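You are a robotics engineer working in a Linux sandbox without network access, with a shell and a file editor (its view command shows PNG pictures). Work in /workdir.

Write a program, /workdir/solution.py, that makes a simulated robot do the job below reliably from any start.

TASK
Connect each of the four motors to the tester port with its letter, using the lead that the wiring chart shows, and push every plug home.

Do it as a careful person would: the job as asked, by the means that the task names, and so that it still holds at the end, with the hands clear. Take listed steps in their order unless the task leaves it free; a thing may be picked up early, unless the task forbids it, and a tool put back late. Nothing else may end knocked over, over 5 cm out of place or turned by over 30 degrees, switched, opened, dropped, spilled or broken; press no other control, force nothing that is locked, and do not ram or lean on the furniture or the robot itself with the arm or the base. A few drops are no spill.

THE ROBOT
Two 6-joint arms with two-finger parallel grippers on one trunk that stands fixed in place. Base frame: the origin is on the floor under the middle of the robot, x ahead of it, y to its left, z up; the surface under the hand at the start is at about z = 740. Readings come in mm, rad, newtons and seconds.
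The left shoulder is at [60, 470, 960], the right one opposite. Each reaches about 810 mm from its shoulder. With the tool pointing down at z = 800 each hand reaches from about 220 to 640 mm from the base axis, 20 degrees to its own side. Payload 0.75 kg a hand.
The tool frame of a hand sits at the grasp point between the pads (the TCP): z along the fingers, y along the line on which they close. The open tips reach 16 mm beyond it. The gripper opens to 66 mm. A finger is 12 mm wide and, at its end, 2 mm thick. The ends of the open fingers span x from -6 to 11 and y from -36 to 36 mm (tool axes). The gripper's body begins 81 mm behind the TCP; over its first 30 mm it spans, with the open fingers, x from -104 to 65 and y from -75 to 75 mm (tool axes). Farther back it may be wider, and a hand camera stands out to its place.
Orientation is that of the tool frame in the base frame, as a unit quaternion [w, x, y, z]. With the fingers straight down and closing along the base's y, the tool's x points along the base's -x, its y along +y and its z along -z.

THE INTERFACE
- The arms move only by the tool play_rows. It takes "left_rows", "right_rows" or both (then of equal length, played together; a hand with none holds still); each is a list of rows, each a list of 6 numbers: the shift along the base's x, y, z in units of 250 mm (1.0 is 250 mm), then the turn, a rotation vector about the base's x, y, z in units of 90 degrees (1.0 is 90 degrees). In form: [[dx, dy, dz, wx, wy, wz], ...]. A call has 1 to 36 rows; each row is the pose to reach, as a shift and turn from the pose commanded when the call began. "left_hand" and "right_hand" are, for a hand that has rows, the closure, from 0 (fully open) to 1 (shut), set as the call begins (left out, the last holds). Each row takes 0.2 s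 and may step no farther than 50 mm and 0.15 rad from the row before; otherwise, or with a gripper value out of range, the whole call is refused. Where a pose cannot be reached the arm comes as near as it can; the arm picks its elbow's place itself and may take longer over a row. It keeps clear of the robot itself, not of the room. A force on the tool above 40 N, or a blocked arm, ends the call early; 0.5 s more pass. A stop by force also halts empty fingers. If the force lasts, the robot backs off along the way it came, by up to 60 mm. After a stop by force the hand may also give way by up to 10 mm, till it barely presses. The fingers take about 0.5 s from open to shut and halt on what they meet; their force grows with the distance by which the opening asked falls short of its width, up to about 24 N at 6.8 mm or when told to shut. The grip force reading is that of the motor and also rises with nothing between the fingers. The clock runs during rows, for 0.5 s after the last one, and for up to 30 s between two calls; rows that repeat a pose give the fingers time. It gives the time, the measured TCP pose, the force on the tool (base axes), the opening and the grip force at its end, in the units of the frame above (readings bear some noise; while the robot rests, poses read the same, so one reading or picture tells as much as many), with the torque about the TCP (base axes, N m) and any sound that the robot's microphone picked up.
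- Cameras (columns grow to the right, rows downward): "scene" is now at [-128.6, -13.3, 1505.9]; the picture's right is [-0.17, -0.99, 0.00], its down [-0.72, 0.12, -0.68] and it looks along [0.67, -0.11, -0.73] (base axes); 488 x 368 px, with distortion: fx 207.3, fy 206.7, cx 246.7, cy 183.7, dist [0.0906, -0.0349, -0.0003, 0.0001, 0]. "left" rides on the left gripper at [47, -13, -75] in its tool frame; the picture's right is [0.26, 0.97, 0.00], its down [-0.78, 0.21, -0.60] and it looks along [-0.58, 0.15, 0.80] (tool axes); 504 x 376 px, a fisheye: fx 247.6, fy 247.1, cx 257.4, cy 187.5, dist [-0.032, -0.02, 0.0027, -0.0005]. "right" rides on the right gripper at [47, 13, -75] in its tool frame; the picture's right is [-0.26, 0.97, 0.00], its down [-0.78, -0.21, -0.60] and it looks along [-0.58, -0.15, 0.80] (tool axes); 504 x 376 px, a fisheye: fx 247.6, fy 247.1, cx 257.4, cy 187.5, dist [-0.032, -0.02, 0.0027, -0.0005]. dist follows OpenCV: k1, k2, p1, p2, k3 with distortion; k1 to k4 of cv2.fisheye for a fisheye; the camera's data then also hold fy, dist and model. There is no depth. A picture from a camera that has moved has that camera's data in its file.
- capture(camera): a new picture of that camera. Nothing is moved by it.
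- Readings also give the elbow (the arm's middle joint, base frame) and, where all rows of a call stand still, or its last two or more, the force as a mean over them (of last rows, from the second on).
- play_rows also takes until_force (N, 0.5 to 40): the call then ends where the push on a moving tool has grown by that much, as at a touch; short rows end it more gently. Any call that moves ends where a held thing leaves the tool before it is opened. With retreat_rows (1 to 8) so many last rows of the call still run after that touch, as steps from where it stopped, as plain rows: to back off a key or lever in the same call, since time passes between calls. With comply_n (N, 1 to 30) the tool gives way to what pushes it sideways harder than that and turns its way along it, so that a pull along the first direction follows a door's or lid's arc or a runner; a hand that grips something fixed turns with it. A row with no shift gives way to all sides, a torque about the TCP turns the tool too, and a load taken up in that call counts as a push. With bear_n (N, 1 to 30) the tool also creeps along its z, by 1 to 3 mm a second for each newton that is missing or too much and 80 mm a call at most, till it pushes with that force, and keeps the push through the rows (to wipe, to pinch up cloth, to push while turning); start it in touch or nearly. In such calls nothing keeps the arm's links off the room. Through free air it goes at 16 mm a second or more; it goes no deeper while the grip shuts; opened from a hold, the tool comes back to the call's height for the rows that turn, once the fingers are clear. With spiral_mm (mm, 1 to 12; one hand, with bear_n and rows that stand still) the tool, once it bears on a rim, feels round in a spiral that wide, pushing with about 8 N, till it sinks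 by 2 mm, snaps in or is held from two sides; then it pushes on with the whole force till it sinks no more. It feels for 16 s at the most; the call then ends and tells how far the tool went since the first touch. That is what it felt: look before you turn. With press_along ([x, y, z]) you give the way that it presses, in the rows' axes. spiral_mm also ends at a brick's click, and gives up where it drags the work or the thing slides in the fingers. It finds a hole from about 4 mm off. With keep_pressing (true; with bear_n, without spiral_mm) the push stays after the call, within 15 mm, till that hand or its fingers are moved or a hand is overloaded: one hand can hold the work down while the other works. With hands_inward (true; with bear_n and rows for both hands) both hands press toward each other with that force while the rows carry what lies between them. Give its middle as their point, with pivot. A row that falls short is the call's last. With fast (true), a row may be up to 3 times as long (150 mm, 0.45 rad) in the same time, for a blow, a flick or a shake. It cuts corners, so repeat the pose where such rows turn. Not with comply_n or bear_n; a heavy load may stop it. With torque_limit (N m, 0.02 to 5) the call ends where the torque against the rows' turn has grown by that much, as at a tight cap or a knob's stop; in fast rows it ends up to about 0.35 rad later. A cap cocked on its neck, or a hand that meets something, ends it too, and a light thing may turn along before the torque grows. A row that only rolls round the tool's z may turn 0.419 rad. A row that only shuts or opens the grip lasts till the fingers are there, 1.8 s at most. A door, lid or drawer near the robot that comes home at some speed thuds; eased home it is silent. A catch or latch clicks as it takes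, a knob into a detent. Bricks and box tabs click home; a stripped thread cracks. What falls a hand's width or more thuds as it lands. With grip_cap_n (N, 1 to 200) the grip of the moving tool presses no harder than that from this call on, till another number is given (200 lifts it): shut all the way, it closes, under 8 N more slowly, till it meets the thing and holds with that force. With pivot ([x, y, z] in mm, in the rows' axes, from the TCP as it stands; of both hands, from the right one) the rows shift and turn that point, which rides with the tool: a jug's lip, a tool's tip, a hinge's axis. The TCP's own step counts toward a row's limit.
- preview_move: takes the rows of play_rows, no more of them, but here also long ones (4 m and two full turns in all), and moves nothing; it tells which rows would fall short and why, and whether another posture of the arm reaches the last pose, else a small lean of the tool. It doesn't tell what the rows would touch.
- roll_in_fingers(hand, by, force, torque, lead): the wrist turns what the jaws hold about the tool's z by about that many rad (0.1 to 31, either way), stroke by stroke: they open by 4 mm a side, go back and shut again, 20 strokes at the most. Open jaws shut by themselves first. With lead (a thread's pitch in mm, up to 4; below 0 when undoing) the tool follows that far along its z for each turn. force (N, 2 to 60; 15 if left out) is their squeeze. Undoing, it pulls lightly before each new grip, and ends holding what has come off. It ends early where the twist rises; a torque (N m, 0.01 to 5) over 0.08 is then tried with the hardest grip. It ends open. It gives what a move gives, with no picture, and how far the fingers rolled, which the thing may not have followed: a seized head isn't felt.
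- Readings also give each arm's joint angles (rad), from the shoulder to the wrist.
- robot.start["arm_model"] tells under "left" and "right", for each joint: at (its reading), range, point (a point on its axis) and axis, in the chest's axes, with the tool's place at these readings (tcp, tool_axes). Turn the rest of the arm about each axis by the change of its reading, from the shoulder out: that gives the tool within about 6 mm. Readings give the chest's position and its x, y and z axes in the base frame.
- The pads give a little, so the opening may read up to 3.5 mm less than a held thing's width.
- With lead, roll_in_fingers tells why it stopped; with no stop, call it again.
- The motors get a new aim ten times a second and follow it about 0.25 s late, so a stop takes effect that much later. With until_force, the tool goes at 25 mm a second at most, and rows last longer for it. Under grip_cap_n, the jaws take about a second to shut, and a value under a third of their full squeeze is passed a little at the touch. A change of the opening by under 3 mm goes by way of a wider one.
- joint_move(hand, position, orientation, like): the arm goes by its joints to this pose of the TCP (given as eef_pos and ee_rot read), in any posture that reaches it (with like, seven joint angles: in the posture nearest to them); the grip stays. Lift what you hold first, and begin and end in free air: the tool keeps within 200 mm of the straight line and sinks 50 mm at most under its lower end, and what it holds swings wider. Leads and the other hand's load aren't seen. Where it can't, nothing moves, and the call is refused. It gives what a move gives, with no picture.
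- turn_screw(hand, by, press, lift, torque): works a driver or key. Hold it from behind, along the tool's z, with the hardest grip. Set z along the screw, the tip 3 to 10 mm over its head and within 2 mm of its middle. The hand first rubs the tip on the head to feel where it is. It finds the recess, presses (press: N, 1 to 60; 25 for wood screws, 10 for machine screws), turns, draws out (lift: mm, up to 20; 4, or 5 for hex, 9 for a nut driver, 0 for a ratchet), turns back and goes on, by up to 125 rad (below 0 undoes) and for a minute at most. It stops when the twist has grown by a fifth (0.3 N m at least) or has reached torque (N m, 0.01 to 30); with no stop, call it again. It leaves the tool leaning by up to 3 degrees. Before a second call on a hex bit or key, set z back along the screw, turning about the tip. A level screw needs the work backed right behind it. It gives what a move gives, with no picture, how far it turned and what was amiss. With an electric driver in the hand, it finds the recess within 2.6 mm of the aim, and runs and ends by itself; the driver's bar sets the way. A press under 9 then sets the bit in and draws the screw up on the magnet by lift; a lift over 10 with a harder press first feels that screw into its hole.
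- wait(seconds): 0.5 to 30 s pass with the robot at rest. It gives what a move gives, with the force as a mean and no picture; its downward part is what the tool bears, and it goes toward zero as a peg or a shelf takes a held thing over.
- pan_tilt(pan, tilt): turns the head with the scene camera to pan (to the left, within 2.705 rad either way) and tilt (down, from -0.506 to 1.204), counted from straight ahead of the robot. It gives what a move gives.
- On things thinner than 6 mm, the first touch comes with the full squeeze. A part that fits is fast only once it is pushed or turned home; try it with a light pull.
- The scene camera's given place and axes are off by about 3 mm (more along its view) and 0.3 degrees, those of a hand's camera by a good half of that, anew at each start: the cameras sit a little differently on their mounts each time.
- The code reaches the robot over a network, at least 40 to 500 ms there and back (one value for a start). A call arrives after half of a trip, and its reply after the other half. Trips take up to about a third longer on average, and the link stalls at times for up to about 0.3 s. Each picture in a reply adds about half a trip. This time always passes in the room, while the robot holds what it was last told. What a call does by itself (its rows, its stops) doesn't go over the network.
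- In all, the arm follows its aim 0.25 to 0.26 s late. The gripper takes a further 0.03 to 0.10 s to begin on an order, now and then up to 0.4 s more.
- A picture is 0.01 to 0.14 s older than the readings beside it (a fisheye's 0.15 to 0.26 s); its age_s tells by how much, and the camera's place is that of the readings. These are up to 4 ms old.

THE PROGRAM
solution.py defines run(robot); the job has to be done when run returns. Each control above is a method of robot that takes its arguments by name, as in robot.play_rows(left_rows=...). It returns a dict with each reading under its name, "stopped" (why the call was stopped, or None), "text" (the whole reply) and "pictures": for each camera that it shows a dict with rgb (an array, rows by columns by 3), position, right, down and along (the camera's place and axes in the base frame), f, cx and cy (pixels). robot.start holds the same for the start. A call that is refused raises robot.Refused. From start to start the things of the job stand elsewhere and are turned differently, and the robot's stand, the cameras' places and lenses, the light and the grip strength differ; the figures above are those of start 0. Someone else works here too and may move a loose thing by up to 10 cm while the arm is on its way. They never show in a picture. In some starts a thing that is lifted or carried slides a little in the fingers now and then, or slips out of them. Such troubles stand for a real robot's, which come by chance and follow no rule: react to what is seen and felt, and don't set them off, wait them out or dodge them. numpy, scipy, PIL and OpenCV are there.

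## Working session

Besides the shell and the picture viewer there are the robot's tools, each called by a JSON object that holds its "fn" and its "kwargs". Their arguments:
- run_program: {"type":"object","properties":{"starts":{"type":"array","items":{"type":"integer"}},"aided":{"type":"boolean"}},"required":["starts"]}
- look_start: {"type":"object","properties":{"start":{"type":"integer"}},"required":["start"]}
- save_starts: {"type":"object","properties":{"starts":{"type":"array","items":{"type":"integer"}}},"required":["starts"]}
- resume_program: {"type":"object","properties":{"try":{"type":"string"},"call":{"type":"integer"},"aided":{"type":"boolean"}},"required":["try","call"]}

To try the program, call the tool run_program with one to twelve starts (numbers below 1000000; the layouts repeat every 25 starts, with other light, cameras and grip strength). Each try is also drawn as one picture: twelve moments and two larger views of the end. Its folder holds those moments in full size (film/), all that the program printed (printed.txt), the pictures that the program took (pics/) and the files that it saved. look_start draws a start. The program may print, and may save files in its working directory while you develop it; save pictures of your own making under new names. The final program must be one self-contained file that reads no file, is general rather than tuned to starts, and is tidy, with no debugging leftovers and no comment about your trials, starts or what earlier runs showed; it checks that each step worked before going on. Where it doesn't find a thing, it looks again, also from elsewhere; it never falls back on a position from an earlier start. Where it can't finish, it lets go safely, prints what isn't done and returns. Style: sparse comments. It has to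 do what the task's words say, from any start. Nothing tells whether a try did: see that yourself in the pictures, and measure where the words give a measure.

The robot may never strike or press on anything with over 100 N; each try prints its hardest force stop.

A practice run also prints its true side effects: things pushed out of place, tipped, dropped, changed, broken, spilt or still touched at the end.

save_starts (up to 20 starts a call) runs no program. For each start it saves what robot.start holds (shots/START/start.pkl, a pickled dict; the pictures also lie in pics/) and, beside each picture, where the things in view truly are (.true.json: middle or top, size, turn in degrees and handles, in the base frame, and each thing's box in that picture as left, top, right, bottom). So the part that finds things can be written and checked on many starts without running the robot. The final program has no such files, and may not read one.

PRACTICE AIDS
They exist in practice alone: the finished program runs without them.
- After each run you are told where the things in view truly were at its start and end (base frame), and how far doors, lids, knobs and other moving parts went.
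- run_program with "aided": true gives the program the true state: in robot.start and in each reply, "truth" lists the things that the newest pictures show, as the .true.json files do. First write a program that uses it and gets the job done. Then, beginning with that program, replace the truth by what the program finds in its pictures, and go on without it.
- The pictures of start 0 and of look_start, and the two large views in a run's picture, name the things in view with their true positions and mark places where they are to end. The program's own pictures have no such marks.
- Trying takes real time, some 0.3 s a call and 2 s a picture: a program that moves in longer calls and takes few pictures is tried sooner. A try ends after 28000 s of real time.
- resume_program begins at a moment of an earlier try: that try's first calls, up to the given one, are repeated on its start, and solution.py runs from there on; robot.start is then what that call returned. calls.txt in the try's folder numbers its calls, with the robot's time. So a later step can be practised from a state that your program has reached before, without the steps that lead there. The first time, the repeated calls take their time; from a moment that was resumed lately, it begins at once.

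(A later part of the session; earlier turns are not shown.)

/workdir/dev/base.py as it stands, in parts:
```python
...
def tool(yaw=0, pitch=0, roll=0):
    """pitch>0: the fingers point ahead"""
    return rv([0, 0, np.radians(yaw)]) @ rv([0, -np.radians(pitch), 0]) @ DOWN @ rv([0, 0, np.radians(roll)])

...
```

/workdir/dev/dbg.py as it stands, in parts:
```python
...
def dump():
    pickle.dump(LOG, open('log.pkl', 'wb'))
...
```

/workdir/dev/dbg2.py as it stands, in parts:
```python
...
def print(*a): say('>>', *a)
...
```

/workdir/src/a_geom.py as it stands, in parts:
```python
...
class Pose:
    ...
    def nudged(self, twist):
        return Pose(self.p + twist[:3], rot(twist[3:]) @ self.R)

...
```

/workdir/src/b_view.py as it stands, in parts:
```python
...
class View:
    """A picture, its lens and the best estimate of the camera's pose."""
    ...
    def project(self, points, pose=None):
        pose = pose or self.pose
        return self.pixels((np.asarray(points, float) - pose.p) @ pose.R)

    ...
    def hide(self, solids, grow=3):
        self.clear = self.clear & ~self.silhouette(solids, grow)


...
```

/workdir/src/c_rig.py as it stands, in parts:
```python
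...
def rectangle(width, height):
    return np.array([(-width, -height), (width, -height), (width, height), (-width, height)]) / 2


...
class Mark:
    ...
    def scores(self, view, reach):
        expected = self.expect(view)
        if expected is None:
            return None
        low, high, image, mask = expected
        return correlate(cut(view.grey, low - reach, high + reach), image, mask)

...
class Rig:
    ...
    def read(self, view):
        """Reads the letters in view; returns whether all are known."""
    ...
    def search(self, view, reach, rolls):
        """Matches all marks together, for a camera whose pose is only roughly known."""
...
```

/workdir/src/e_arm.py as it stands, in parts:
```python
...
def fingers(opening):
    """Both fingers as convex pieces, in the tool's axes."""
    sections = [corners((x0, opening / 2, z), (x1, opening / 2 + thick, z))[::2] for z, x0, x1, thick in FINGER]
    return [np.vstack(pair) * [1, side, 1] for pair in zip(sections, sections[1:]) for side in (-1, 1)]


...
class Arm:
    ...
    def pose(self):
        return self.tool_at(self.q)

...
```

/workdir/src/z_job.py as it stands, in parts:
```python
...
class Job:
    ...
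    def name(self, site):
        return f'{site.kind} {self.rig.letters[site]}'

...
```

View /workdir/runs/023_start2/film.png

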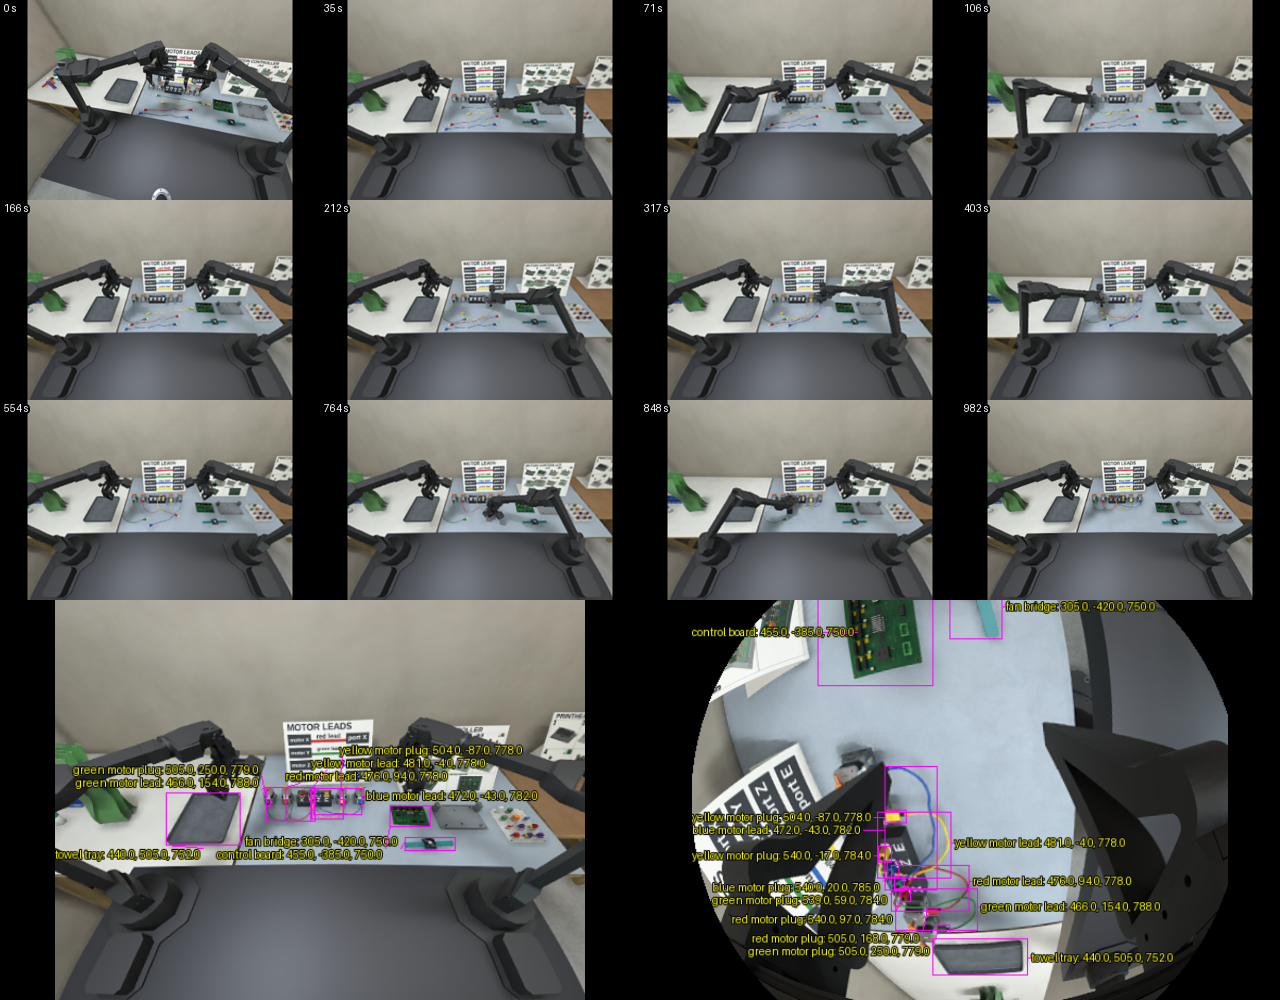

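```bash
cd /workdir; sed -n '/STEP yellow  \[415/,/home in motor E/p' runs/023_start12/trace.txt | cut -c1-150; sed -n '/STEP blue  \[285/,/home in port Z/p' runs/023_start12/trace.txt | cut -c1-150
```

```text
[84 144s] STEP yellow  [415, -288, 746, -90] right (35, 0, 0) motor E None
[87 167s]   fix right 3 [ 0.3 -1.3 -0.6 -0.1  0.  -0. ]
[87 167s]   tips True [-1.6  0.6 -0.7]
[87 167s]   fit 78 [-0.4 -0.4  0.3  0.1  0.9 -1.1] at [ 414.5 -287.   746.3] [(377, 89, 746, 89, 90), (417, -289, 746, -91, 90)]
[89 170s]   approach 1 [0.9 0.8 0.9] F [-0.2  1.2  1.9]
[90 171s]   stay {'opening': 0} opening 16.3 moved [-0.  -0.3 -0.2]
[93 176s]   fix right 6 [-0.9 -0.3 -0.5  0.1  0.1 -0.6]
[93 176s]   fit 60 [ 2.5 -0.4 -0.3 -0.1 -2.5  0.6] at [ 462.1 -184.8  803. ] [(378, 93, 746, 80, 90), (464, -186, 803, 0, 92)]
[95 178s]   fix right 4 [-0.7  0.3  0.1 -0.1 -0.   0.2]
[95 178s]   fit 62 [ 0.9 -0.2 -0.4  0.1 -1.5  0.5] at [ 488.7 -185.2  779.8] [(378, 94, 746, 78, 90), (491, -187, 781, 0, 90)]
[96 179s]     nose [-7.1, 0.28, 2.31] F [-4.  -4.   1.5] 15.9
[97 180s]     nose [-0.72, 0.41, 1.65] F [-4.4 -3.3  2.1] 15.9
[98 181s]     nose [-7.15, -0.18, -1.97] F [ 5.6  4.8 -3.7] 15.9
[99 182s]     nose [-1.09, 0.45, -0.37] F [-3.9 -3.8  1.8] 15.9
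[100 183s]     nose [0.91, 1.82, -0.71] F [-13.8  -8.3   8.9] 15.9
[101 184s]     nose [-6.71, -1.52, -0.81] F [ 4.5  4.5 -3.4] 15.9
[102 185s]     nose [-0.65, 1.33, 0.11] F [-4.1 -4.3  1.6] 15.9
[103 186s]     nose [-6.33, -3.03, -1.54] F [ 5.2  4.1 -3.6] 15.9
[104 187s]     nose [-0.4, -1.55, -0.89] F [-4.7 -2.7  1.3] 15.9
[105 188s]     nose [-6.45, -0.34, -1.18] F [ 4.3  4.6 -3.1] 15.9
[106 189s]     nose [-0.34, 0.22, 1.49] F [-5.2 -3.7  2.7] 15.9
[107 189s]     nose [-6.26, -1.58, -1.16] F [ 3.9  4.4 -3.7] 15.9
[108 190s]     nose [-0.08, 0.17, 1.1] F [-5.1 -4.1  3.8] 15.9
[109 191s]     nose [1.53, 1.35, 0.67] F [-14.3  -7.7   8.4] 15.9
[110 192s]     nose [-6.48, -1.67, -1.68] F [ 5.8  4.5 -4.2] 15.9
[111 193s]     nose [0.08, -0.16, -1.26] F [-4.5 -2.9  0.6] 15.9
[112 194s]     nose [-6.08, -1.22, -0.73] F [ 4.8  5.1 -4.1] 15.9
[113 195s]     nose [-0.32, 0.24, 1.32] F [-5.2 -2.7  1.3] 15.9
[114 196s]     nose [-6.52, -2.84, -1.06] F [ 5.2  5.  -3.2] 15.9
[115 197s]     nose [-0.41, -2.85, 0.96] F [-3.8 -2.6  2.4] 15.9
[116 198s]     nose [-7.5, -0.26, -1.84] F [ 5.7  4.  -3.7] 15.9
[117 198s]     nose [-0.64, 0.16, -0.32] F [-4.2 -4.2  2. ] 15.9
[118 199s]     nose [-6.79, -0.75, -2.45] F [ 5.3  4.6 -2.9] 15.9
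[119 200s]     nose [-1.06, 0.52, -0.86] F [-3.7 -4.3  1.3] 15.9
[120 201s]     nose [-5.91, -2.4, -2.59] F [ 6.   3.9 -3.6] 15.9
[121 202s]     nose [0.06, 0.12, 0.53] F [-4.9 -4.1  2.4] 15.9
[122 203s]     nose [-6.88, -3.91, -2.69] F [ 4.2  3.9 -3.4] 15.9
[123 204s]     nose [-1.08, -2.91, -0.56] F [-4.  -3.7  1.7] 15.9
[124 204s]     nose [-7.53, -1.68, -1.72] F [ 4.8  4.1 -3.7] 15.9
[125 206s]     nose [-0.31, -1.35, 0.4] F [-4.6 -3.5  2.1] 15.9
[126 211s]   ! play_rows ['the right tool went since the first touch: [6.0, -0.2, -0.1]', 'heard: snap', 'stopped in row 3 (right hand): it sank and b
[126 211s]   stay {'bear_n': 15, 'spiral_mm': 4} opening 15.9 moved [8.7 1.3 0.1]
[126 211s]     nose [8.01, 0.14, -0.17] F [-1.7 -1.3  1.3] 15.9
[127 211s]   fix right 4 [ 0.8  0.1 -0.1  0.1 -0.1  0. ]
[127 211s]   fit 64 [-1.2  0.1  0.8  0.2 -0.3 -1. ] at [ 502.4 -185.9  778.5] [(378, 94, 746, 78, 90), (505, -188, 779, 0, 88)]
[127 211s]   SEATED motor right [ 0.5  0.1  0.6 -1.1  1.1 -0.3] 64
[128 213s]   stay {'opening': 26} opening 25.9 moved [0.2 0.5 0.5]
[131 215s]   fix right 10 [ 1.4  0.8 -0.2  0.2 -0.1  0.1]
[131 215s] >> yellow lead: home in motor E
[352 536s] STEP blue  [285, -6, 746, 101] right (36, 0, 0) port Z None
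[354 552s]   fix right 0 [0. 0. 0. 0. 0. 0.]
[354 552s]   fit 78 [ 0.1 -0.   0.3  0.3  0.6 -1.4] at [286.   -3.2 746.3] [(288, -8, 746, 100, 90), (505, -270, 779, 0, 92)]
[356 556s]   approach 1 [0.  1.  0.3] F [-3.3 -4.2  2.8]
[357 557s]   stay {'opening': 0} opening 15.9 moved [ 2.2  1.  -0. ]
[360 564s]   fix right 0 [0. 0. 0. 0. 0. 0.]
[360 564s]   fit 69 [-0.6 -0.8  1.4 -0.6 -1.3 -2.1] at [512.2 -75.7 828.6] [(513, -78, 829, -180, 1), (505, -270, 779, 0, 92)]
[362 565s]   fix right 0 [0. 0. 0. 0. 0. 0.]
[362 565s]   fit 70 [-0.4 -0.   0.2 -0.4  0.9 -0.7] at [538.3 -77.3 800. ] [(540, -80, 800, -180, 2), (505, -270, 779, 0, 92)]
[363 566s]     nose [-8.95, -0.14, -0.33] F [-1.8  5.1  4.5] 15.9
[364 568s]     nose [-2.65, 0.53, -0.8] F [-2.4  6.   3.8] 15.9
[365 568s]     nose [-6.71, 1.56, 0.71] F [ 5.3 -5.2 -5.1] 15.9
[366 569s]     nose [-3.23, 1.28, -0.15] F [-1.7  4.7  4.1] 15.9
[367 570s]     nose [-8.29, -1.27, 1.28] F [ 3.5  0.1 -0.5] 15.9
[368 571s]     nose [-3.78, -2.66, 0.68] F [-1.8  4.1  4.2] 15.9
[369 572s]     nose [-9.11, 1.98, 1.1] F [ 3.6 -5.9 -5.4] 15.9
[370 573s]     nose [-3.72, -0.45, 0.57] F [-2.6  4.   3.5] 15.9
[371 574s]     nose [0.23, -1.29, -0.25] F [-6.5  7.3  8.8] 15.9
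[372 575s]     nose [-6.09, 0.86, 0.11] F [ 3.7 -6.  -4.7] 15.9
[373 576s]     nose [-1.92, -0.26, -0.03] F [-2.8  4.8  4.2] 15.9
[374 577s]     nose [0.05, -1.14, -0.09] F [-5.7  5.4  5.9] 15.9
[375 578s]     nose [-6.67, 3.66, 1.01] F [ 5.  -5.8 -5.8] 15.9
[376 579s]     nose [-2.07, 1.57, -0.67] F [-2.1  5.5  4.8] 15.9
[377 580s]     nose [-7.08, 3.01, -0.16] F [ 3.9 -7.  -5.4] 15.9
[378 581s]     nose [-3.54, 0.98, -0.81] F [-0.7  2.9  1.6] 15.9
[379 582s]     nose [-0.48, -0.31, -0.81] F [-5.3 -0.9 -1.7] 15.9
[380 583s]     nose [-7.38, 3.22, 2.89] F [ 3.8 -5.6 -4.6] 15.9
[381 584s]     nose [-2.42, 1.34, 1.43] F [-1.8  5.   4.5] 15.9
[382 585s]     nose [-6.95, 1.62, 1.66] F [ 4.5  1.1 -0.9] 15.9
[383 586s]     nose [-1.64, -0.16, 0.82] F [-1.6  4.4  4.7] 15.9
[384 586s]     nose [-6.72, 1.86, 1.06] F [ 3.6 -6.2 -5.2] 15.9
[385 588s]     nose [-3.18, 1.97, -0.58] F [-3.2  5.   4. ] 15.9
[386 588s]     nose [-9.41, 0.82, -0.42] F [ 4.1 -6.  -4.9] 15.9
[387 589s]     nose [-2.25, 1.7, 1.41] F [-0.9 -1.7 -0.7] 15.9
[388 590s]     nose [-9.57, 0.52, 0.44] F [ 3.5 -0.3  0.6] 15.9
[389 591s]     nose [-3.55, -0.45, -0.74] F [-2.5  3.1  3.9] 15.9
[390 593s]     nose [-0.4, -2.05, -0.88] F [-6.1  5.6  6.5] 15.9
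[391 593s]     nose [-7.38, 2.62, 0.3] F [ 5.8 -6.2 -5.5] 15.9
[392 594s]     nose [-2.71, 1.15, 0.2] F [-2.6  4.7  4.4] 15.9
[393 596s]     nose [-0.34, -0.4, -0.8] F [-5.1  0.   0.2] 15.9
[394 596s]     nose [-6.94, 2.42, 1.15] F [ 3.8 -6.2 -5.4] 15.9
[395 598s]     nose [-3.76, 0.1, 0.26] F [-3.   5.6  4.8] 15.9
[396 599s]     nose [-0.01, -0.29, -0.24] F [-5.6  2.5  1.7] 15.9
[397 602s]   ! play_rows ['the right tool went since the first touch: [0.5, 0.6, -6.3]', 'heard: snap', 'stopped in row 3 (right hand): it sank and be
[397 602s]   stay {'bear_n': 15, 'spiral_mm': 4} opening 15.9 moved [ 0.4  1.  -6.7]
[397 602s]     nose [6.44, -1.41, -1.08] F [-0.9  1.4  1.2] 15.9
[398 602s]   fix right 0 [0. 0. 0. 0. 0. 0.]
[398 602s]   fit 66 [-0.3 -0.2  0.1 -0.3 -0.4  0.1] at [538.2 -75.5 784.2] [(540, -78, 784, 179, 3), (505, -270, 779, 0, 92)]
[398 602s]   SEATED port right [-1.2 -1.5 -0.7 -0.5  1.  -0.6] 66
[399 604s]   stay {'opening': 26} opening 25.9 moved [-0.1 -0.1 -0.4]
[402 606s]   fix right 6 [-0.2 -0.4 -0.4  0.   0.2  0. ]
[402 606s] >> blue lead: home in port Z
```

```bash
cd /workdir; ls runs/023_start12/pics | tr '\n' ' ' | sed 's/[0-9]*_[a-z]*.json//g'; echo; cat dev/mont.py; grep -n "capture" runs/023_start12/calls.txt | sed -n '50,75p' | cut -c1-80 | tr '\n' ';'
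```

```text
 000_left.png  000_right.png  000_scene.png  008_scene.png  011_left.png  013_left.png  015_left.png  020_right.png  022_right.png  024_right.png  028_left.png  031_left.png  032_right.png  038_left.png  046_left.png  048_left.png  094_left.png  098_left.png  101_left.png  102_right.png  107_right.png  114_right.png  117_right.png  152_right.png  156_right.png  158_left.png  159_right.png  164_left.png  175_left.png  177_left.png  217_left.png  221_left.png  224_left.png  225_right.png  230_right.png  236_right.png  238_right.png  282_right.png  284_right.png  323_right.png  327_right.png  329_left.png  330_right.png  334_right.png  341_right.png  343_right.png  384_right.png  388_right.png  390_left.png  391_right.png  395_right.png  401_right.png  403_right.png  440_right.png  444_right.png  447_left.png  448_right.png  451_right.png  457_right.png  459_right.png  495_right.png  499_right.png  502_left.png  503_right.png  506_left.png  519_left.png  520_right.png  524_right.png  534_left.png  535_right.png  538_right.png  544_right.png  546_right.png  582_right.png  587_right.png 
import sys, cv2, numpy as np
def mont(files, out, cols=3, sc=1.0, flip=True, labels=None):
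    ims=[]
    for i,f in enumerate(files):
        im = cv2.imread(f) if isinstance(f,str) else np.ascontiguousarray(f[...,::-1])
        if flip and (not isinstance(f,str) or 'scene' not in f): im=np.ascontiguousarray(im[::-1,::-1])
        if ims or sc!=1:
            sz = (ims[0].shape[1],ims[0].shape[0]) if ims else (int(im.shape[1]*sc),int(im.shape[0]*sc))
            im=cv2.resize(im,sz,interpolation=cv2.INTER_CUBIC)
        lab = labels[i] if labels else (f.split('/')[-1][:-4] if isinstance(f,str) else str(i))
        cv2.putText(im,lab,(4,16),0,0.5,(0,255,255),1)
        ims.append(im)
    while len(ims)%cols: ims.append(np.zeros_like(ims[0]))
    cv2.imwrite(out,np.vstack([np.hstack(ims[i:i+cols]) for i in range(0,len(ims),cols)]))
if __name__=='__main__':
    mont(sys.argv[4:],sys.argv[1],int(sys.argv[2]),float(sys.argv[3]))
362:362 565.4 s capture;398:398 602.3 s capture;402:402 606.1 s capture;404:404 611.0 s capture;405:405 611.2 s capture;408:408 623.9 s capture;414:414 634.9 s capture;416:416 636.5 s capture;451:451 672.0 s capture;455:455 675.9 s capture;457:457 681.1 s capture;458:458 681.3 s capture;461:461 690.7 s capture;474:474 710.8 s capture;475:475 711.0 s capture;478:478 720.0 s capture;488:488 736.2 s capture;489:489 736.4 s capture;492:492 744.6 s capture;498:498 755.2 s capture;500:500 756.9 s capture;535:535 796.0 s capture;539:539 799.8 s capture;
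```

```bash
cd /workdir; P=runs/023_start12/pics; python3 dev/mont.py v/m.png 3 1 $P/341_right.png $P/343_right.png $P/401_right.png $P/403_right.png $P/459_right.png $P/546_right.png $P/114_right.png $P/117_right.png $P/048_left.png
```

```text
(no output)
```

View /workdir/v/m.png

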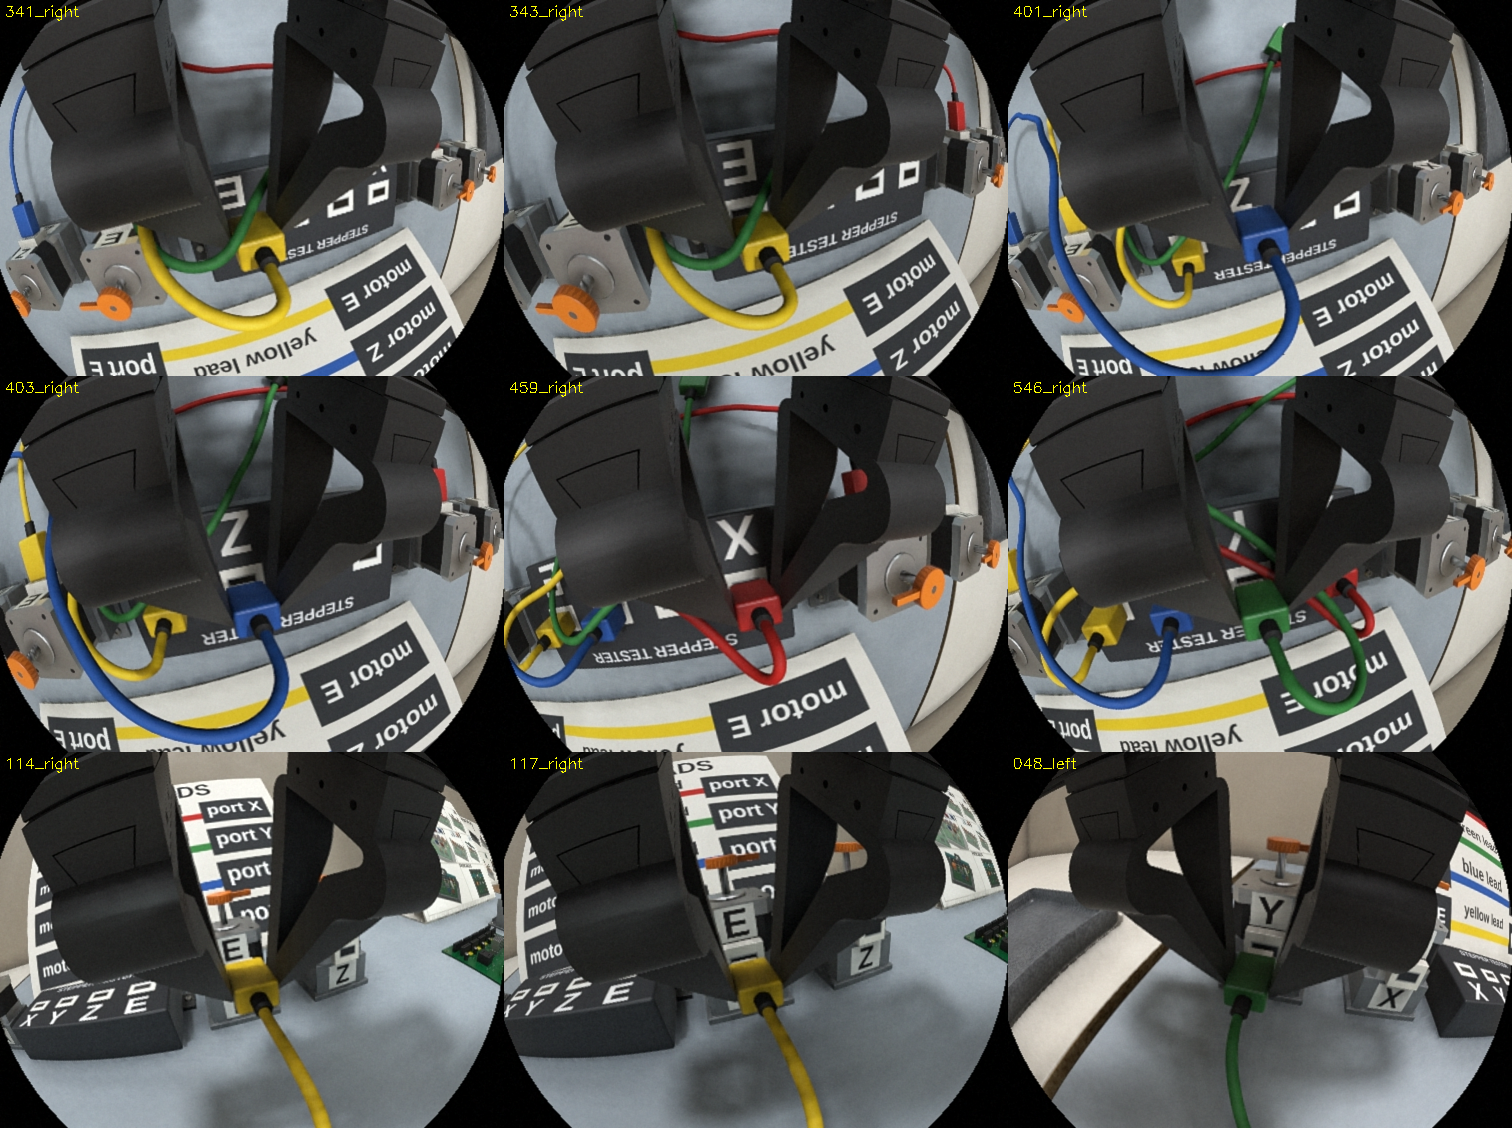

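```bash
cd /workdir; P=runs/023_start12/pics; python3 dev/mont.py v/m.png 3 1 $P/031_left.png $P/032_right.png $P/329_left.png $P/330_right.png $P/334_right.png $P/390_left.png; grep -A14 "home in motor Z" runs/023_start12/trace.txt | cut -c1-200; sed -n '296,303p' runs/023_start12/calls.txt | cut -c1-150
```

```text
[290 449s] >> blue lead: home in motor Z
[292 453s]   fix left 7 [-1.5 -1.5 -0.4 -0.1  0.2 -0.3]
[293 453s]   fix right 7 [-0.1 -0.4  0.5  0.  -0.1  0. ]
[293 453s]   bench red [(0.95, [304, -208, 746, -94], 0)] [(505, 68, 779, 0, 92), (307, -210, 746, -95, 90)]
[293 453s]   bench yellow [(0.87, [377, 98, 746, 71], 0)] [(378, 94, 746, 78, 90), (505, -188, 779, 0, 88)]
[293 453s]   bench green [(0.92, [340, -132, 746, -90], 0)] [(504, 150, 780, -1, 87), (342, -134, 746, -89, 90)]
[293 453s]   bench blue [(0.94, [285, 2, 746, 101], 0)] [(288, -1, 746, 101, 90), (505, -270, 778, 0, 93)]
[294 453s] STEP yellow  [377, 98, 746, 71] right (36, 0, 0) port E None
[296 474s]   fix right 0 [0. 0. 0. 0. 0. 0.]
[296 474s]   fit 54 [ 1.  -0.6 -1.6 -1.7 -0.6 -2.7] at [379.  100.7 744.4] [(378, 94, 746, 78, 90), (505, -188, 779, 0, 88)]
[298 477s]   approach 1 [-0.2  0.9  2. ] F [-3.8 -5.5  2.9]
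[299 478s]   stay {'opening': 0} opening 16.3 moved [0.6 0.6 0.2]
[301 486s]   ! play_rows ['heard: pop']
[303 486s]   fix right 0 [0. 0. 0. 0. 0. 0.]
[303 486s]   fit 49 [-4.6 -0.3  0.2  0.7 -0.7  1.5] at [ 513.1 -114.7  830.4] [(516, -117, 830, -180, 1), (505, -188, 779, 0, 89)]
296 473.9 s capture
297 475.4 s play_rows
298 476.6 s play_rows
299 478.0 s play_rows
300 479.5 s play_rows
301 485.5 s play_rows
302 486.3 s play_rows
303 486.4 s capture
```

View /workdir/v/m.png

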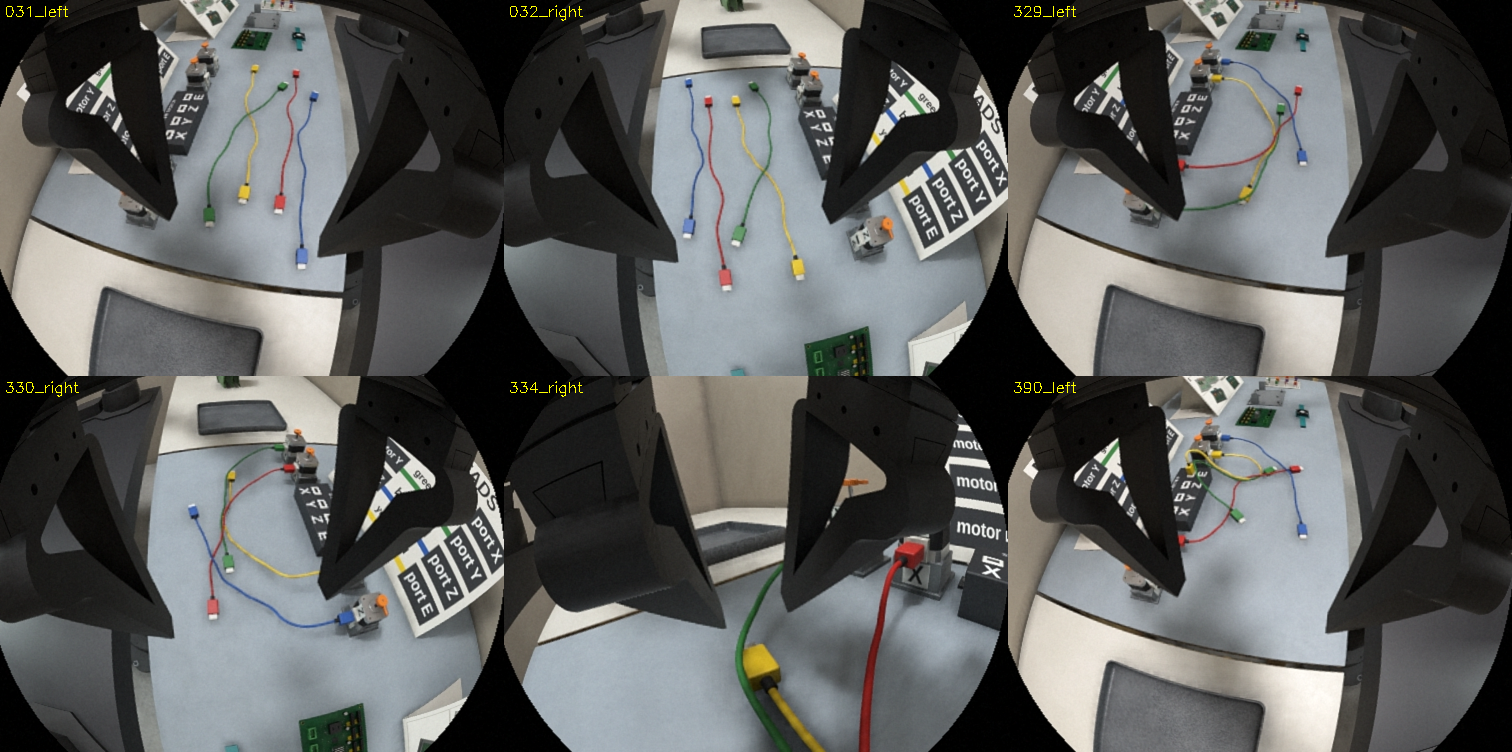

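```bash
cd /workdir; cat > dev/t16.py <<'E'
import re,sys,numpy as np
np.set_printoptions(suppress=True,precision=1,linewidth=200)
for f in sys.argv[1:]:
    L=[]
    for l in open(f):
        if 'STEP' in l: L=[]; step=l.split('STEP')[1].strip()
        m=re.search(r'nose \[(.*?)\] F \[(.*?)\]',l)
        if m: L.append((np.array(eval(m[1])),np.array(m[2].split(),float)))
        if 'SEATED' in l:
            end=L[-1][0]; print(step[-32:],'end',end, l.split('SEATED')[1].strip()[-38:])
            out=[]
            for i in range(2,len(L)-1):
                a,b,c=L[i-2][0],L[i-1][0],L[i][0]
                if a[0]<-5 and b[0]>-5 and c[0]>-5: out.append('(%.1f %.1f)>%.1f(%.1f %.1f)F%.0f'%(*(b-end)[1:],c[0],*(c-end)[1:],L[i][1][0]))
            print('    ',' '.join(out[:7]),'| last',(L[-2][0]-end*[0,1,1]))
E
python3 dev/t16.py runs/023_start12/trace.txt runs/023_start2/trace.txt
```

```text
05] left (20, 0, 0) motor Y None end [ 8.3 -0.  -0.7] eft [-1.3  0.7  2.3 -0.   4.2 -1.6] 32
     (-0.1 0.3)>-0.1(-1.3 0.2)F-10 (-0.7 1.1)>-0.4(-1.6 0.4)F-9 (0.8 1.2)>0.3(-0.7 0.6)F-9 (0.1 0.9)>0.2(-1.6 0.5)F-12 (-0.1 1.5)>-0.1(-1.4 0.8)F-10 (-0.8 -0.0)>-0.7(-2.8 -1.1)F-11 (1.1 0.8)>0.6(-0.7 0.5)F-10 | last [-0.7 -2.9 -1.7]
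0] right (35, 0, 0) motor E None end [ 8.   0.1 -0.2] ght [ 0.5  0.1  0.6 -1.1  1.1 -0.3] 64
     (0.3 -0.2)>0.9(1.7 -0.5)F-14 (0.0 1.3)>1.5(1.2 0.8)F-14 | last [-0.3 -1.5  0.6]
86] left (35, 0, 0) motor X None end [ 7.   0.4 -2.7] eft [ 0.8 -0.3 -0.8  1.5 -3.5  0.9] 63
     (-0.3 2.4)>-0.1(-1.3 2.1)F-12 (0.0 2.8)>0.2(-0.9 2.6)F-10 (-1.0 3.0)>0.2(-1.2 1.4)F-11 (0.2 3.8)>-0.1(-1.2 3.0)F-10 (-0.8 3.2)>0.3(-1.2 1.4)F-13 (-0.9 1.8)>0.1(-1.1 0.9)F-13 (-0.2 1.9)>0.3(-1.0 1.6)F-10 | last [ 0.3 -1.   1.6]
5] right (20, 0, 0) motor Z None end [ 7.7  1.  -0.8] ght [ 0.3  0.7  0.3  0.5 -0.6  0.3] 78
     (-0.9 0.4)>1.4(0.3 0.4)F-13 (-1.5 1.0)>0.9(-0.2 0.5)F-11 (0.1 0.8)>-0.3(1.5 -1.7)F-10 (-0.7 1.5)>0.8(0.2 0.8)F-11 (-1.9 1.1)>1.4(-0.2 0.8)F-12 (-1.5 -0.6)>-0.0(-0.5 -3.2)F-11 (-1.7 0.5)>1.2(-0.2 0.7)F-10 | last [-2.7 -0.6  0.6]
71] right (36, 0, 0) port E None end [ 5.9 -1.9 -1.2] ght [-1.6 -1.5 -0.2 -1.4 -2.5 -0. ] 49
     (2.2 0.8)>0.2(-0.5 0.6)F-9 (1.5 0.9)>0.1(-0.2 0.7)F-8 (1.0 1.5)>-0.2(0.6 0.6)F-6 (3.0 1.1)>-0.3(0.7 0.6)F-7 (1.7 2.7)>-1.0(1.6 1.5)F-5 (2.4 1.8)>0.1(0.4 0.8)F-6 (2.3 0.0)>-0.7(0.4 -1.0)F-9 | last [-0.  0.  0.]
01] right (36, 0, 0) port Z None end [ 6.4 -1.4 -1.1] ght [-1.2 -1.5 -0.7 -0.5  1.  -0.6] 66
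     (1.0 1.6)>0.2(0.1 0.8)F-6 (1.1 1.1)>0.1(0.3 1.0)F-6 (2.4 0.3)>-0.5(1.1 0.3)F-5 (1.0 0.3)>-0.4(-0.6 0.2)F-6 (2.6 1.3)>-0.3(1.0 0.3)F-5 (1.5 1.3)>-0.0(1.1 0.8)F-6 | last [-0.   1.1  0.8]
4] right (36, -8, 0) port X None end [ 5.2 -1.9 -1.7] ght [-2.3 -1.4 -1.3 -0.9  0.6 -1.5] 66
     (2.1 1.9)>-1.4(1.5 1.1)F-4 (3.1 1.5)>-0.8(0.3 0.9)F-7 (2.0 1.2)>-1.2(-0.1 1.0)F-6 (0.9 1.0)>-1.1(-0.5 0.4)F-7 (2.6 2.4)>-1.4(1.1 1.6)F-5 | last [-1.4  1.1  1.6]
69] right (36, 0, 0) port Y None end [ 4.6 -1.8 -0.7] ght [-1.3 -2.2 -1.5  0.5 -0.7  0.9] 58
     (1.3 0.4)>-1.8(-0.5 0.4)F-5 (2.3 0.9)>-0.6(0.8 0.3)F-7 (1.8 1.5)>-1.4(0.4 0.7)F-6 (1.7 0.3)>-0.9(-0.8 0.1)F-8 (3.2 0.9)>-0.8(0.3 0.7)F-8 | last [-3.8  3.  -0.8]
90] left (35, 0, 0) motor Y None end [ 6.9 -0.2 -0.4] eft [ 0.4 -0.3  0.5  0.2  1.3 -0.3] 69
     (-0.2 0.7)>0.7(-0.6 0.5)F-13 (0.5 0.6)>2.0(0.4 0.5)F-13 (-0.1 -0.3)>0.8(-0.5 -0.4)F-16 (0.8 -0.1)>2.6(0.0 -0.3)F-11 | last [ 2.6  0.  -0.3]
9] right (35, 0, 0) motor E None end [ 6.7 -1.4 -1.1] ght [-0.6 -0.7 -0.6  0.3 -4.6  4.4] 56
     (1.8 1.9)>-0.3(2.2 0.6)F-14 (1.5 0.7)>-0.9(3.7 -0.3)F-12 (1.2 1.9)>-0.2(1.9 0.4)F-11 (0.3 1.3)>0.3(1.4 0.2)F-11 (1.0 0.7)>-0.1(1.6 -0.6)F-13 (2.0 0.3)>-0.8(3.0 -1.1)F-11 (2.1 1.5)>-0.8(3.2 -0.8)F-10 | last [-1.4  0.8 -0.9]
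2] right (35, 0, 0) motor Z None end [ 8.4 -1.4 -0.5] ght [ 0.3 -1.6  0.8  0.1  3.4  1.8] 73
     (1.7 1.2)>0.1(3.4 -0.3)F-11 (2.0 0.3)>-0.2(3.3 -0.8)F-10 (0.4 0.6)>0.7(1.5 0.4)F-11 (1.1 -0.3)>-0.2(2.9 -1.7)F-9 (0.7 1.2)>0.9(1.3 0.8)F-12 (1.5 0.1)>0.0(2.8 -0.9)F-9 (0.0 0.1)>1.1(1.5 0.7)F-12 | last [0.2 2.8 0.3]
05] left (28, 0, 0) motor X None end [ 6.5 -0.4 -0.5] eft [-0.1 -0.1  1.   2.1  0.4 -0.3] 64
     (0.8 1.0)>0.5(-0.1 0.8)F-11 (-0.3 0.7)>0.1(-1.1 0.7)F-13 (0.1 0.3)>0.2(-0.7 0.2)F-12 (1.1 0.0)>0.5(0.0 -0.4)F-12 (-0.8 0.0)>-0.2(-1.3 -0.6)F-15 | last [-0.2 -1.3 -0.6]
 60] left (36, 0, 0) port E None end [5.6 0.3 0.4] eft [-0.3  0.5  0.4  0.9  0.9 -0.2] 62
     (-1.0 -0.3)>-0.6(0.3 -0.8)F-5 (0.9 -1.1)>-4.8(-2.6 -0.6)F5 (1.0 -0.7)>-1.2(1.2 -1.9)F-6 (-0.4 0.1)>-0.9(0.8 -0.8)F-5 | last [-2.1 -0.7 -0. ]
09] left (36, -8, 0) port Z None end [ 7.4  0.8 -0.2] eft [-0.8  1.6  1.5  0.9  5.3 -1.2] 69
     (-1.3 -0.5)>1.4(-0.8 0.5)F-5 (-0.9 0.1)>0.9(-1.2 0.6)F-5 (0.0 -0.1)>0.3(0.6 0.5)F-4 (-0.1 0.4)>-0.3(1.1 -0.7)F-4 (-1.2 -0.4)>0.2(2.2 0.1)F-4 (-0.5 -0.1)>0.1(-0.4 0.2)F-4 (-1.3 1.2)>0.5(-0.5 0.5)F-4 | last [-0.4 -0.8  0.5]
158] left (36, 8, 0) port X None end [ 8.  -0.7 -0.2] eft [ 0.9  0.   0.6 -0.7 -2.7  1.8] 73
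     (0.5 0.5)>0.8(1.6 -0.7)F-8 (0.4 -0.3)>0.4(1.6 -2.0)F-5 (1.6 0.7)>1.1(1.0 -0.9)F-7 (1.9 0.1)>0.2(2.3 -1.1)F-4 (-0.4 0.6)>0.8(-0.1 0.0)F-4 (0.1 0.9)>1.0(1.1 0.1)F-5 (1.6 -0.7)>0.3(2.4 -1.4)F-6 | last [ 0.3  2.4 -1.4]
-75] left (41, 0, 0) port Y None end [ 6.2 -0.2 -1. ] eft [-1.1  0.   0.4  0.4  5.   1.3] 64
     (0.6 0.8)>-0.3(0.5 0.2)F-6 (-0.8 1.5)>-0.5(0.2 0.4)F-5 (0.5 1.7)>0.1(-0.9 0.3)F-7 (-0.3 0.3)>-1.4(2.3 -0.2)F-5 (0.0 0.5)>-0.8(1.0 -1.0)F-7 (0.2 1.8)>-0.8(1.0 -0.8)F-6 (1.6 0.5)>-1.4(2.8 -2.0)F-4 | last [-1.4  2.4 -0.8]
```

```bash
cd /workdir; cat >> dev/lib.py <<'E'

import types
def load_run(run):
    m=sys.modules['solmod']=types.ModuleType('solmod')
    for k,c in list(globals().items()):
        if isinstance(c,type): setattr(m,k,c)
    d=f'/workdir/runs/{run}/'
    LOG=pickle.load(open(d+'log.pkl','rb')); V=pickle.load(open(d+'views.pkl','rb')); S={k:pickle.loads(v) for k,v in pickle.load(open(d+'state.pkl','rb')).items()}
    s0=S[min(S)]; rig=Rig(s0['rig'])
    for site,l in s0['letters'].items(): rig.name(site,l)
    views={}
    for n,side,cp,cR,tp,tR,op,white in V:
        v=View(LOG[n][2]['pictures'][side]); v.pose=Pose(cp,cR); v.white=white; v.tool=Pose(tp,tR); v.opening=op; v.side=side; v.n=n
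        v.hide([v.tool(p) for p in fingers(op)]); views[n]=v
    return LOG,views,S,rig
def big(v,k=2,gamma=0.7):
    return np.ascontiguousarray(np.uint8(np.clip(cv2.resize(np.float32(255*(v.rgb/255)**gamma),None,fx=k,fy=k,interpolation=cv2.INTER_CUBIC),0,255))[...,::-1])
def outl(im,mask,k,col):
    cs,_=cv2.findContours(cv2.resize(np.uint8(mask),None,fx=k,fy=k,interpolation=cv2.INTER_NEAREST),cv2.RETR_LIST,cv2.CHAIN_APPROX_NONE); cv2.drawContours(im,cs,-1,col,1)
E
cat > dev/t17.py <<'E'
exec(open('/workdir/dev/lib.py').read())
LOG,views,S,rig=load_run(sys.argv[1]); ims=[]
for n in map(int,sys.argv[2:]):
    v=views[n]; im=big(v); outl(im,v.clear,2,(0,255,0)); out=[]
    for m in rig.marks:
        s=m.scores(v,8)
        if s is None: continue
        uv=v.project(m.pose(np.c_[rectangle(*m.size),np.zeros(4)]))*2+.5
        cv2.polylines(im,[np.int32(uv)],True,(255,0,255),1)
        out.append((m.kind,m.index,round(float(s.max()),2),(np.array(cv2.minMaxLoc(s)[3])-8).tolist()))
    print(n,out); ims.append(im[100:650,100:950])
cv2.imwrite('v/m.png',np.vstack([np.hstack(ims[i:i+2]) for i in range(0,len(ims),2)]))
E
python3 dev/t17.py 023_start12 303 305 360 362
```

```text
303 [('socket', 3, 0.59, [-2, -1])]
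305 []
360 [('head label', 2, 0.53, [-1, -6])]
362 []
```

View /workdir/v/m.png

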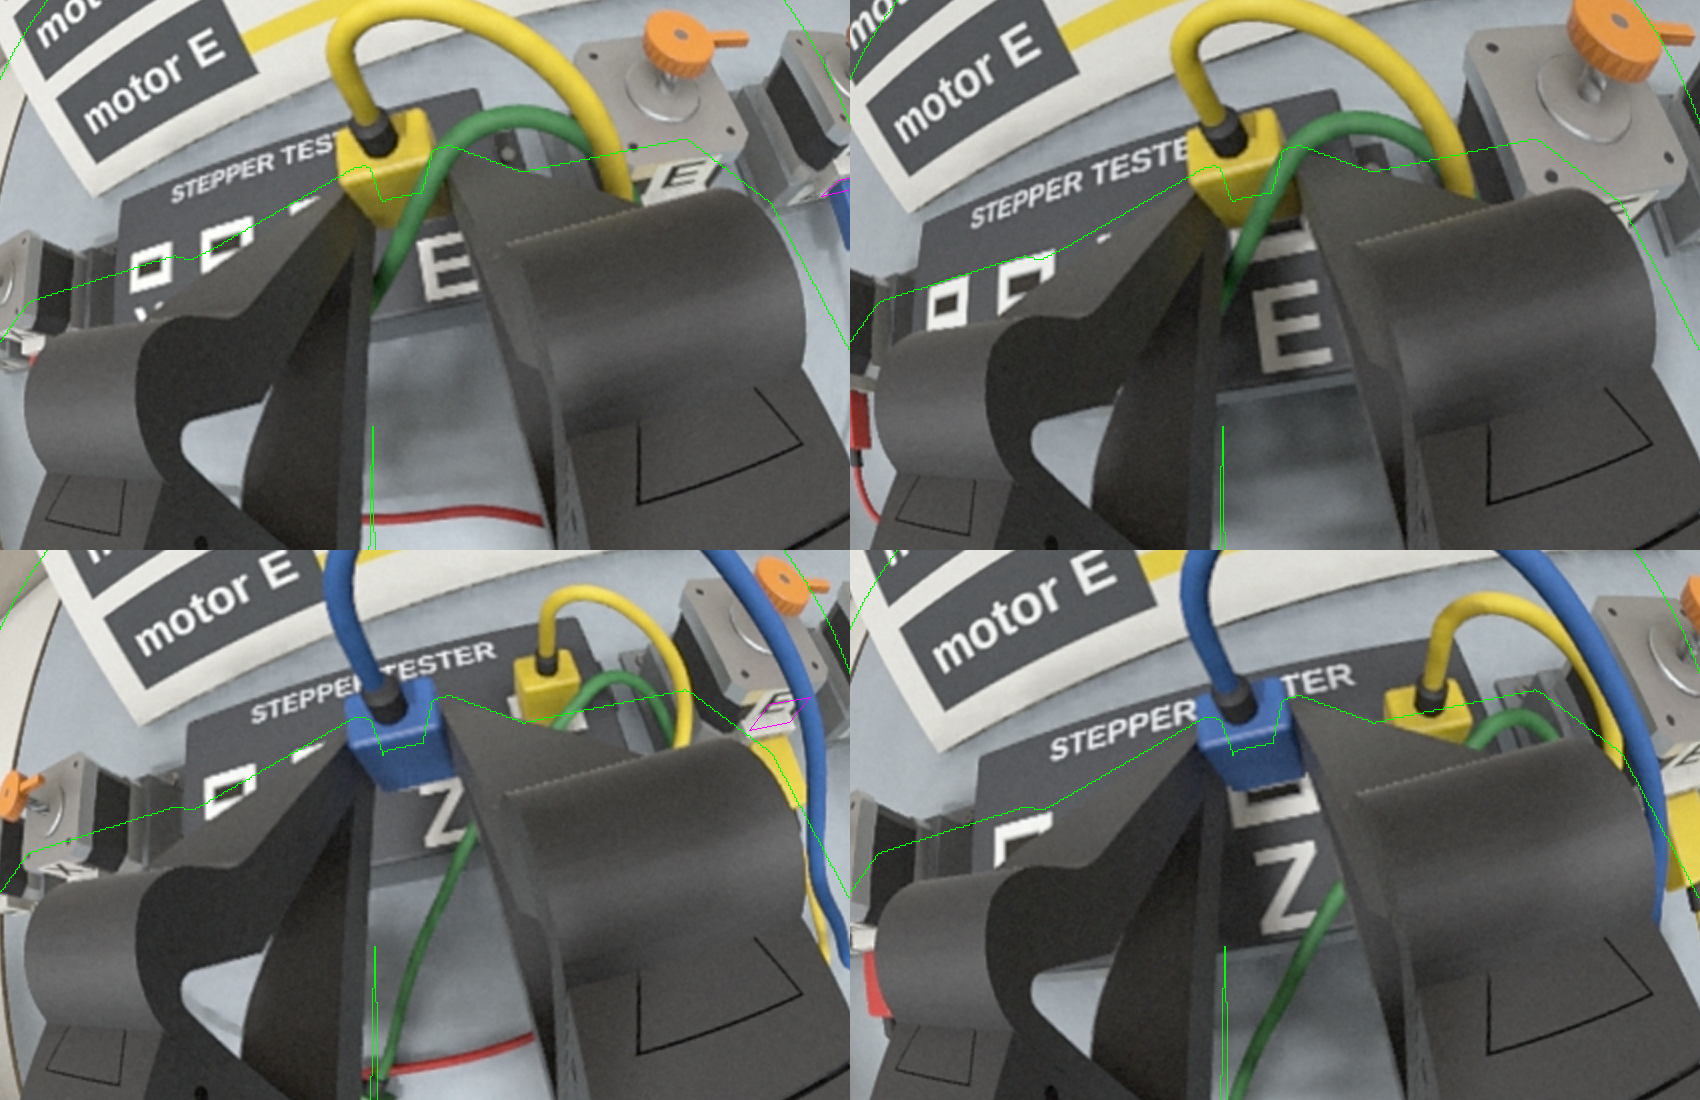

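```bash
cd /workdir; cat > dev/t18.py <<'E'
exec(open('/workdir/dev/lib.py').read())
G={}
for run in ('023_start12','023_start2'):
    LOG,views,S,rig=load_run(run)
    last=S[max(S)]
    for v in views.values():
        op=min((16,26,66),key=lambda o:abs(o-v.opening))
        if abs(op-v.opening)<1: G.setdefault((run,v.side,op),[]).append(v)
    for a in last['arms']:
        for op in (16,26,66):
            k=(run,a['side'],op)
            if k in G:
                vs=G[k]; m=np.max([v.rgb.max(2)/v.white.mean() for v in vs],0)
                G[k]=(vs[0],m,a['mount'].nudged(a['error'][9:]),np.mean([v.opening for v in vs]),len(vs))
ims=[]
for k,(v,m,eye,op,n) in G.items():
    print(k,n,eye.p)
pickle.dump({k:(dict(rgb=v.rgb,f=v.f[0],fy=v.f[1],cx=v.c[0],cy=v.c[1],dist=v.k,model='fisheye',right=X,down=Y,along=Z,position=0*X),m,eye.p,eye.R,op) for k,(v,m,eye,op,n) in G.items()},open('/workdir/v/fm.pkl','wb'))
ims=[np.uint8(np.clip(G[k][1]*200,0,255)) for k in sorted(G)]
cv2.imwrite('v/m.png',np.vstack([np.hstack(ims[i:i+3]) for i in range(0,12,3)]))
E
python3 dev/t18.py
```

```text
('023_start12', 'left', 66) 13 [ 48.23 -13.74 -78.18]
('023_start12', 'right', 66) 13 [ 45.42  13.14 -75.99]
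('023_start12', 'left', 26) 5 [ 48.23 -13.74 -78.18]
('023_start12', 'left', 16) 6 [ 48.23 -13.74 -78.18]
('023_start12', 'right', 26) 13 [ 45.42  13.14 -75.99]
('023_start12', 'right', 16) 20 [ 45.42  13.14 -75.99]
('023_start2', 'left', 66) 15 [ 45.24 -11.45 -72.92]
('023_start2', 'right', 66) 15 [ 45.91  13.14 -76.15]
('023_start2', 'left', 26) 14 [ 45.24 -11.45 -72.92]
('023_start2', 'left', 16) 20 [ 45.24 -11.45 -72.92]
('023_start2', 'right', 26) 6 [ 45.91  13.14 -76.15]
('023_start2', 'right', 16) 6 [ 45.91  13.14 -76.15]
```

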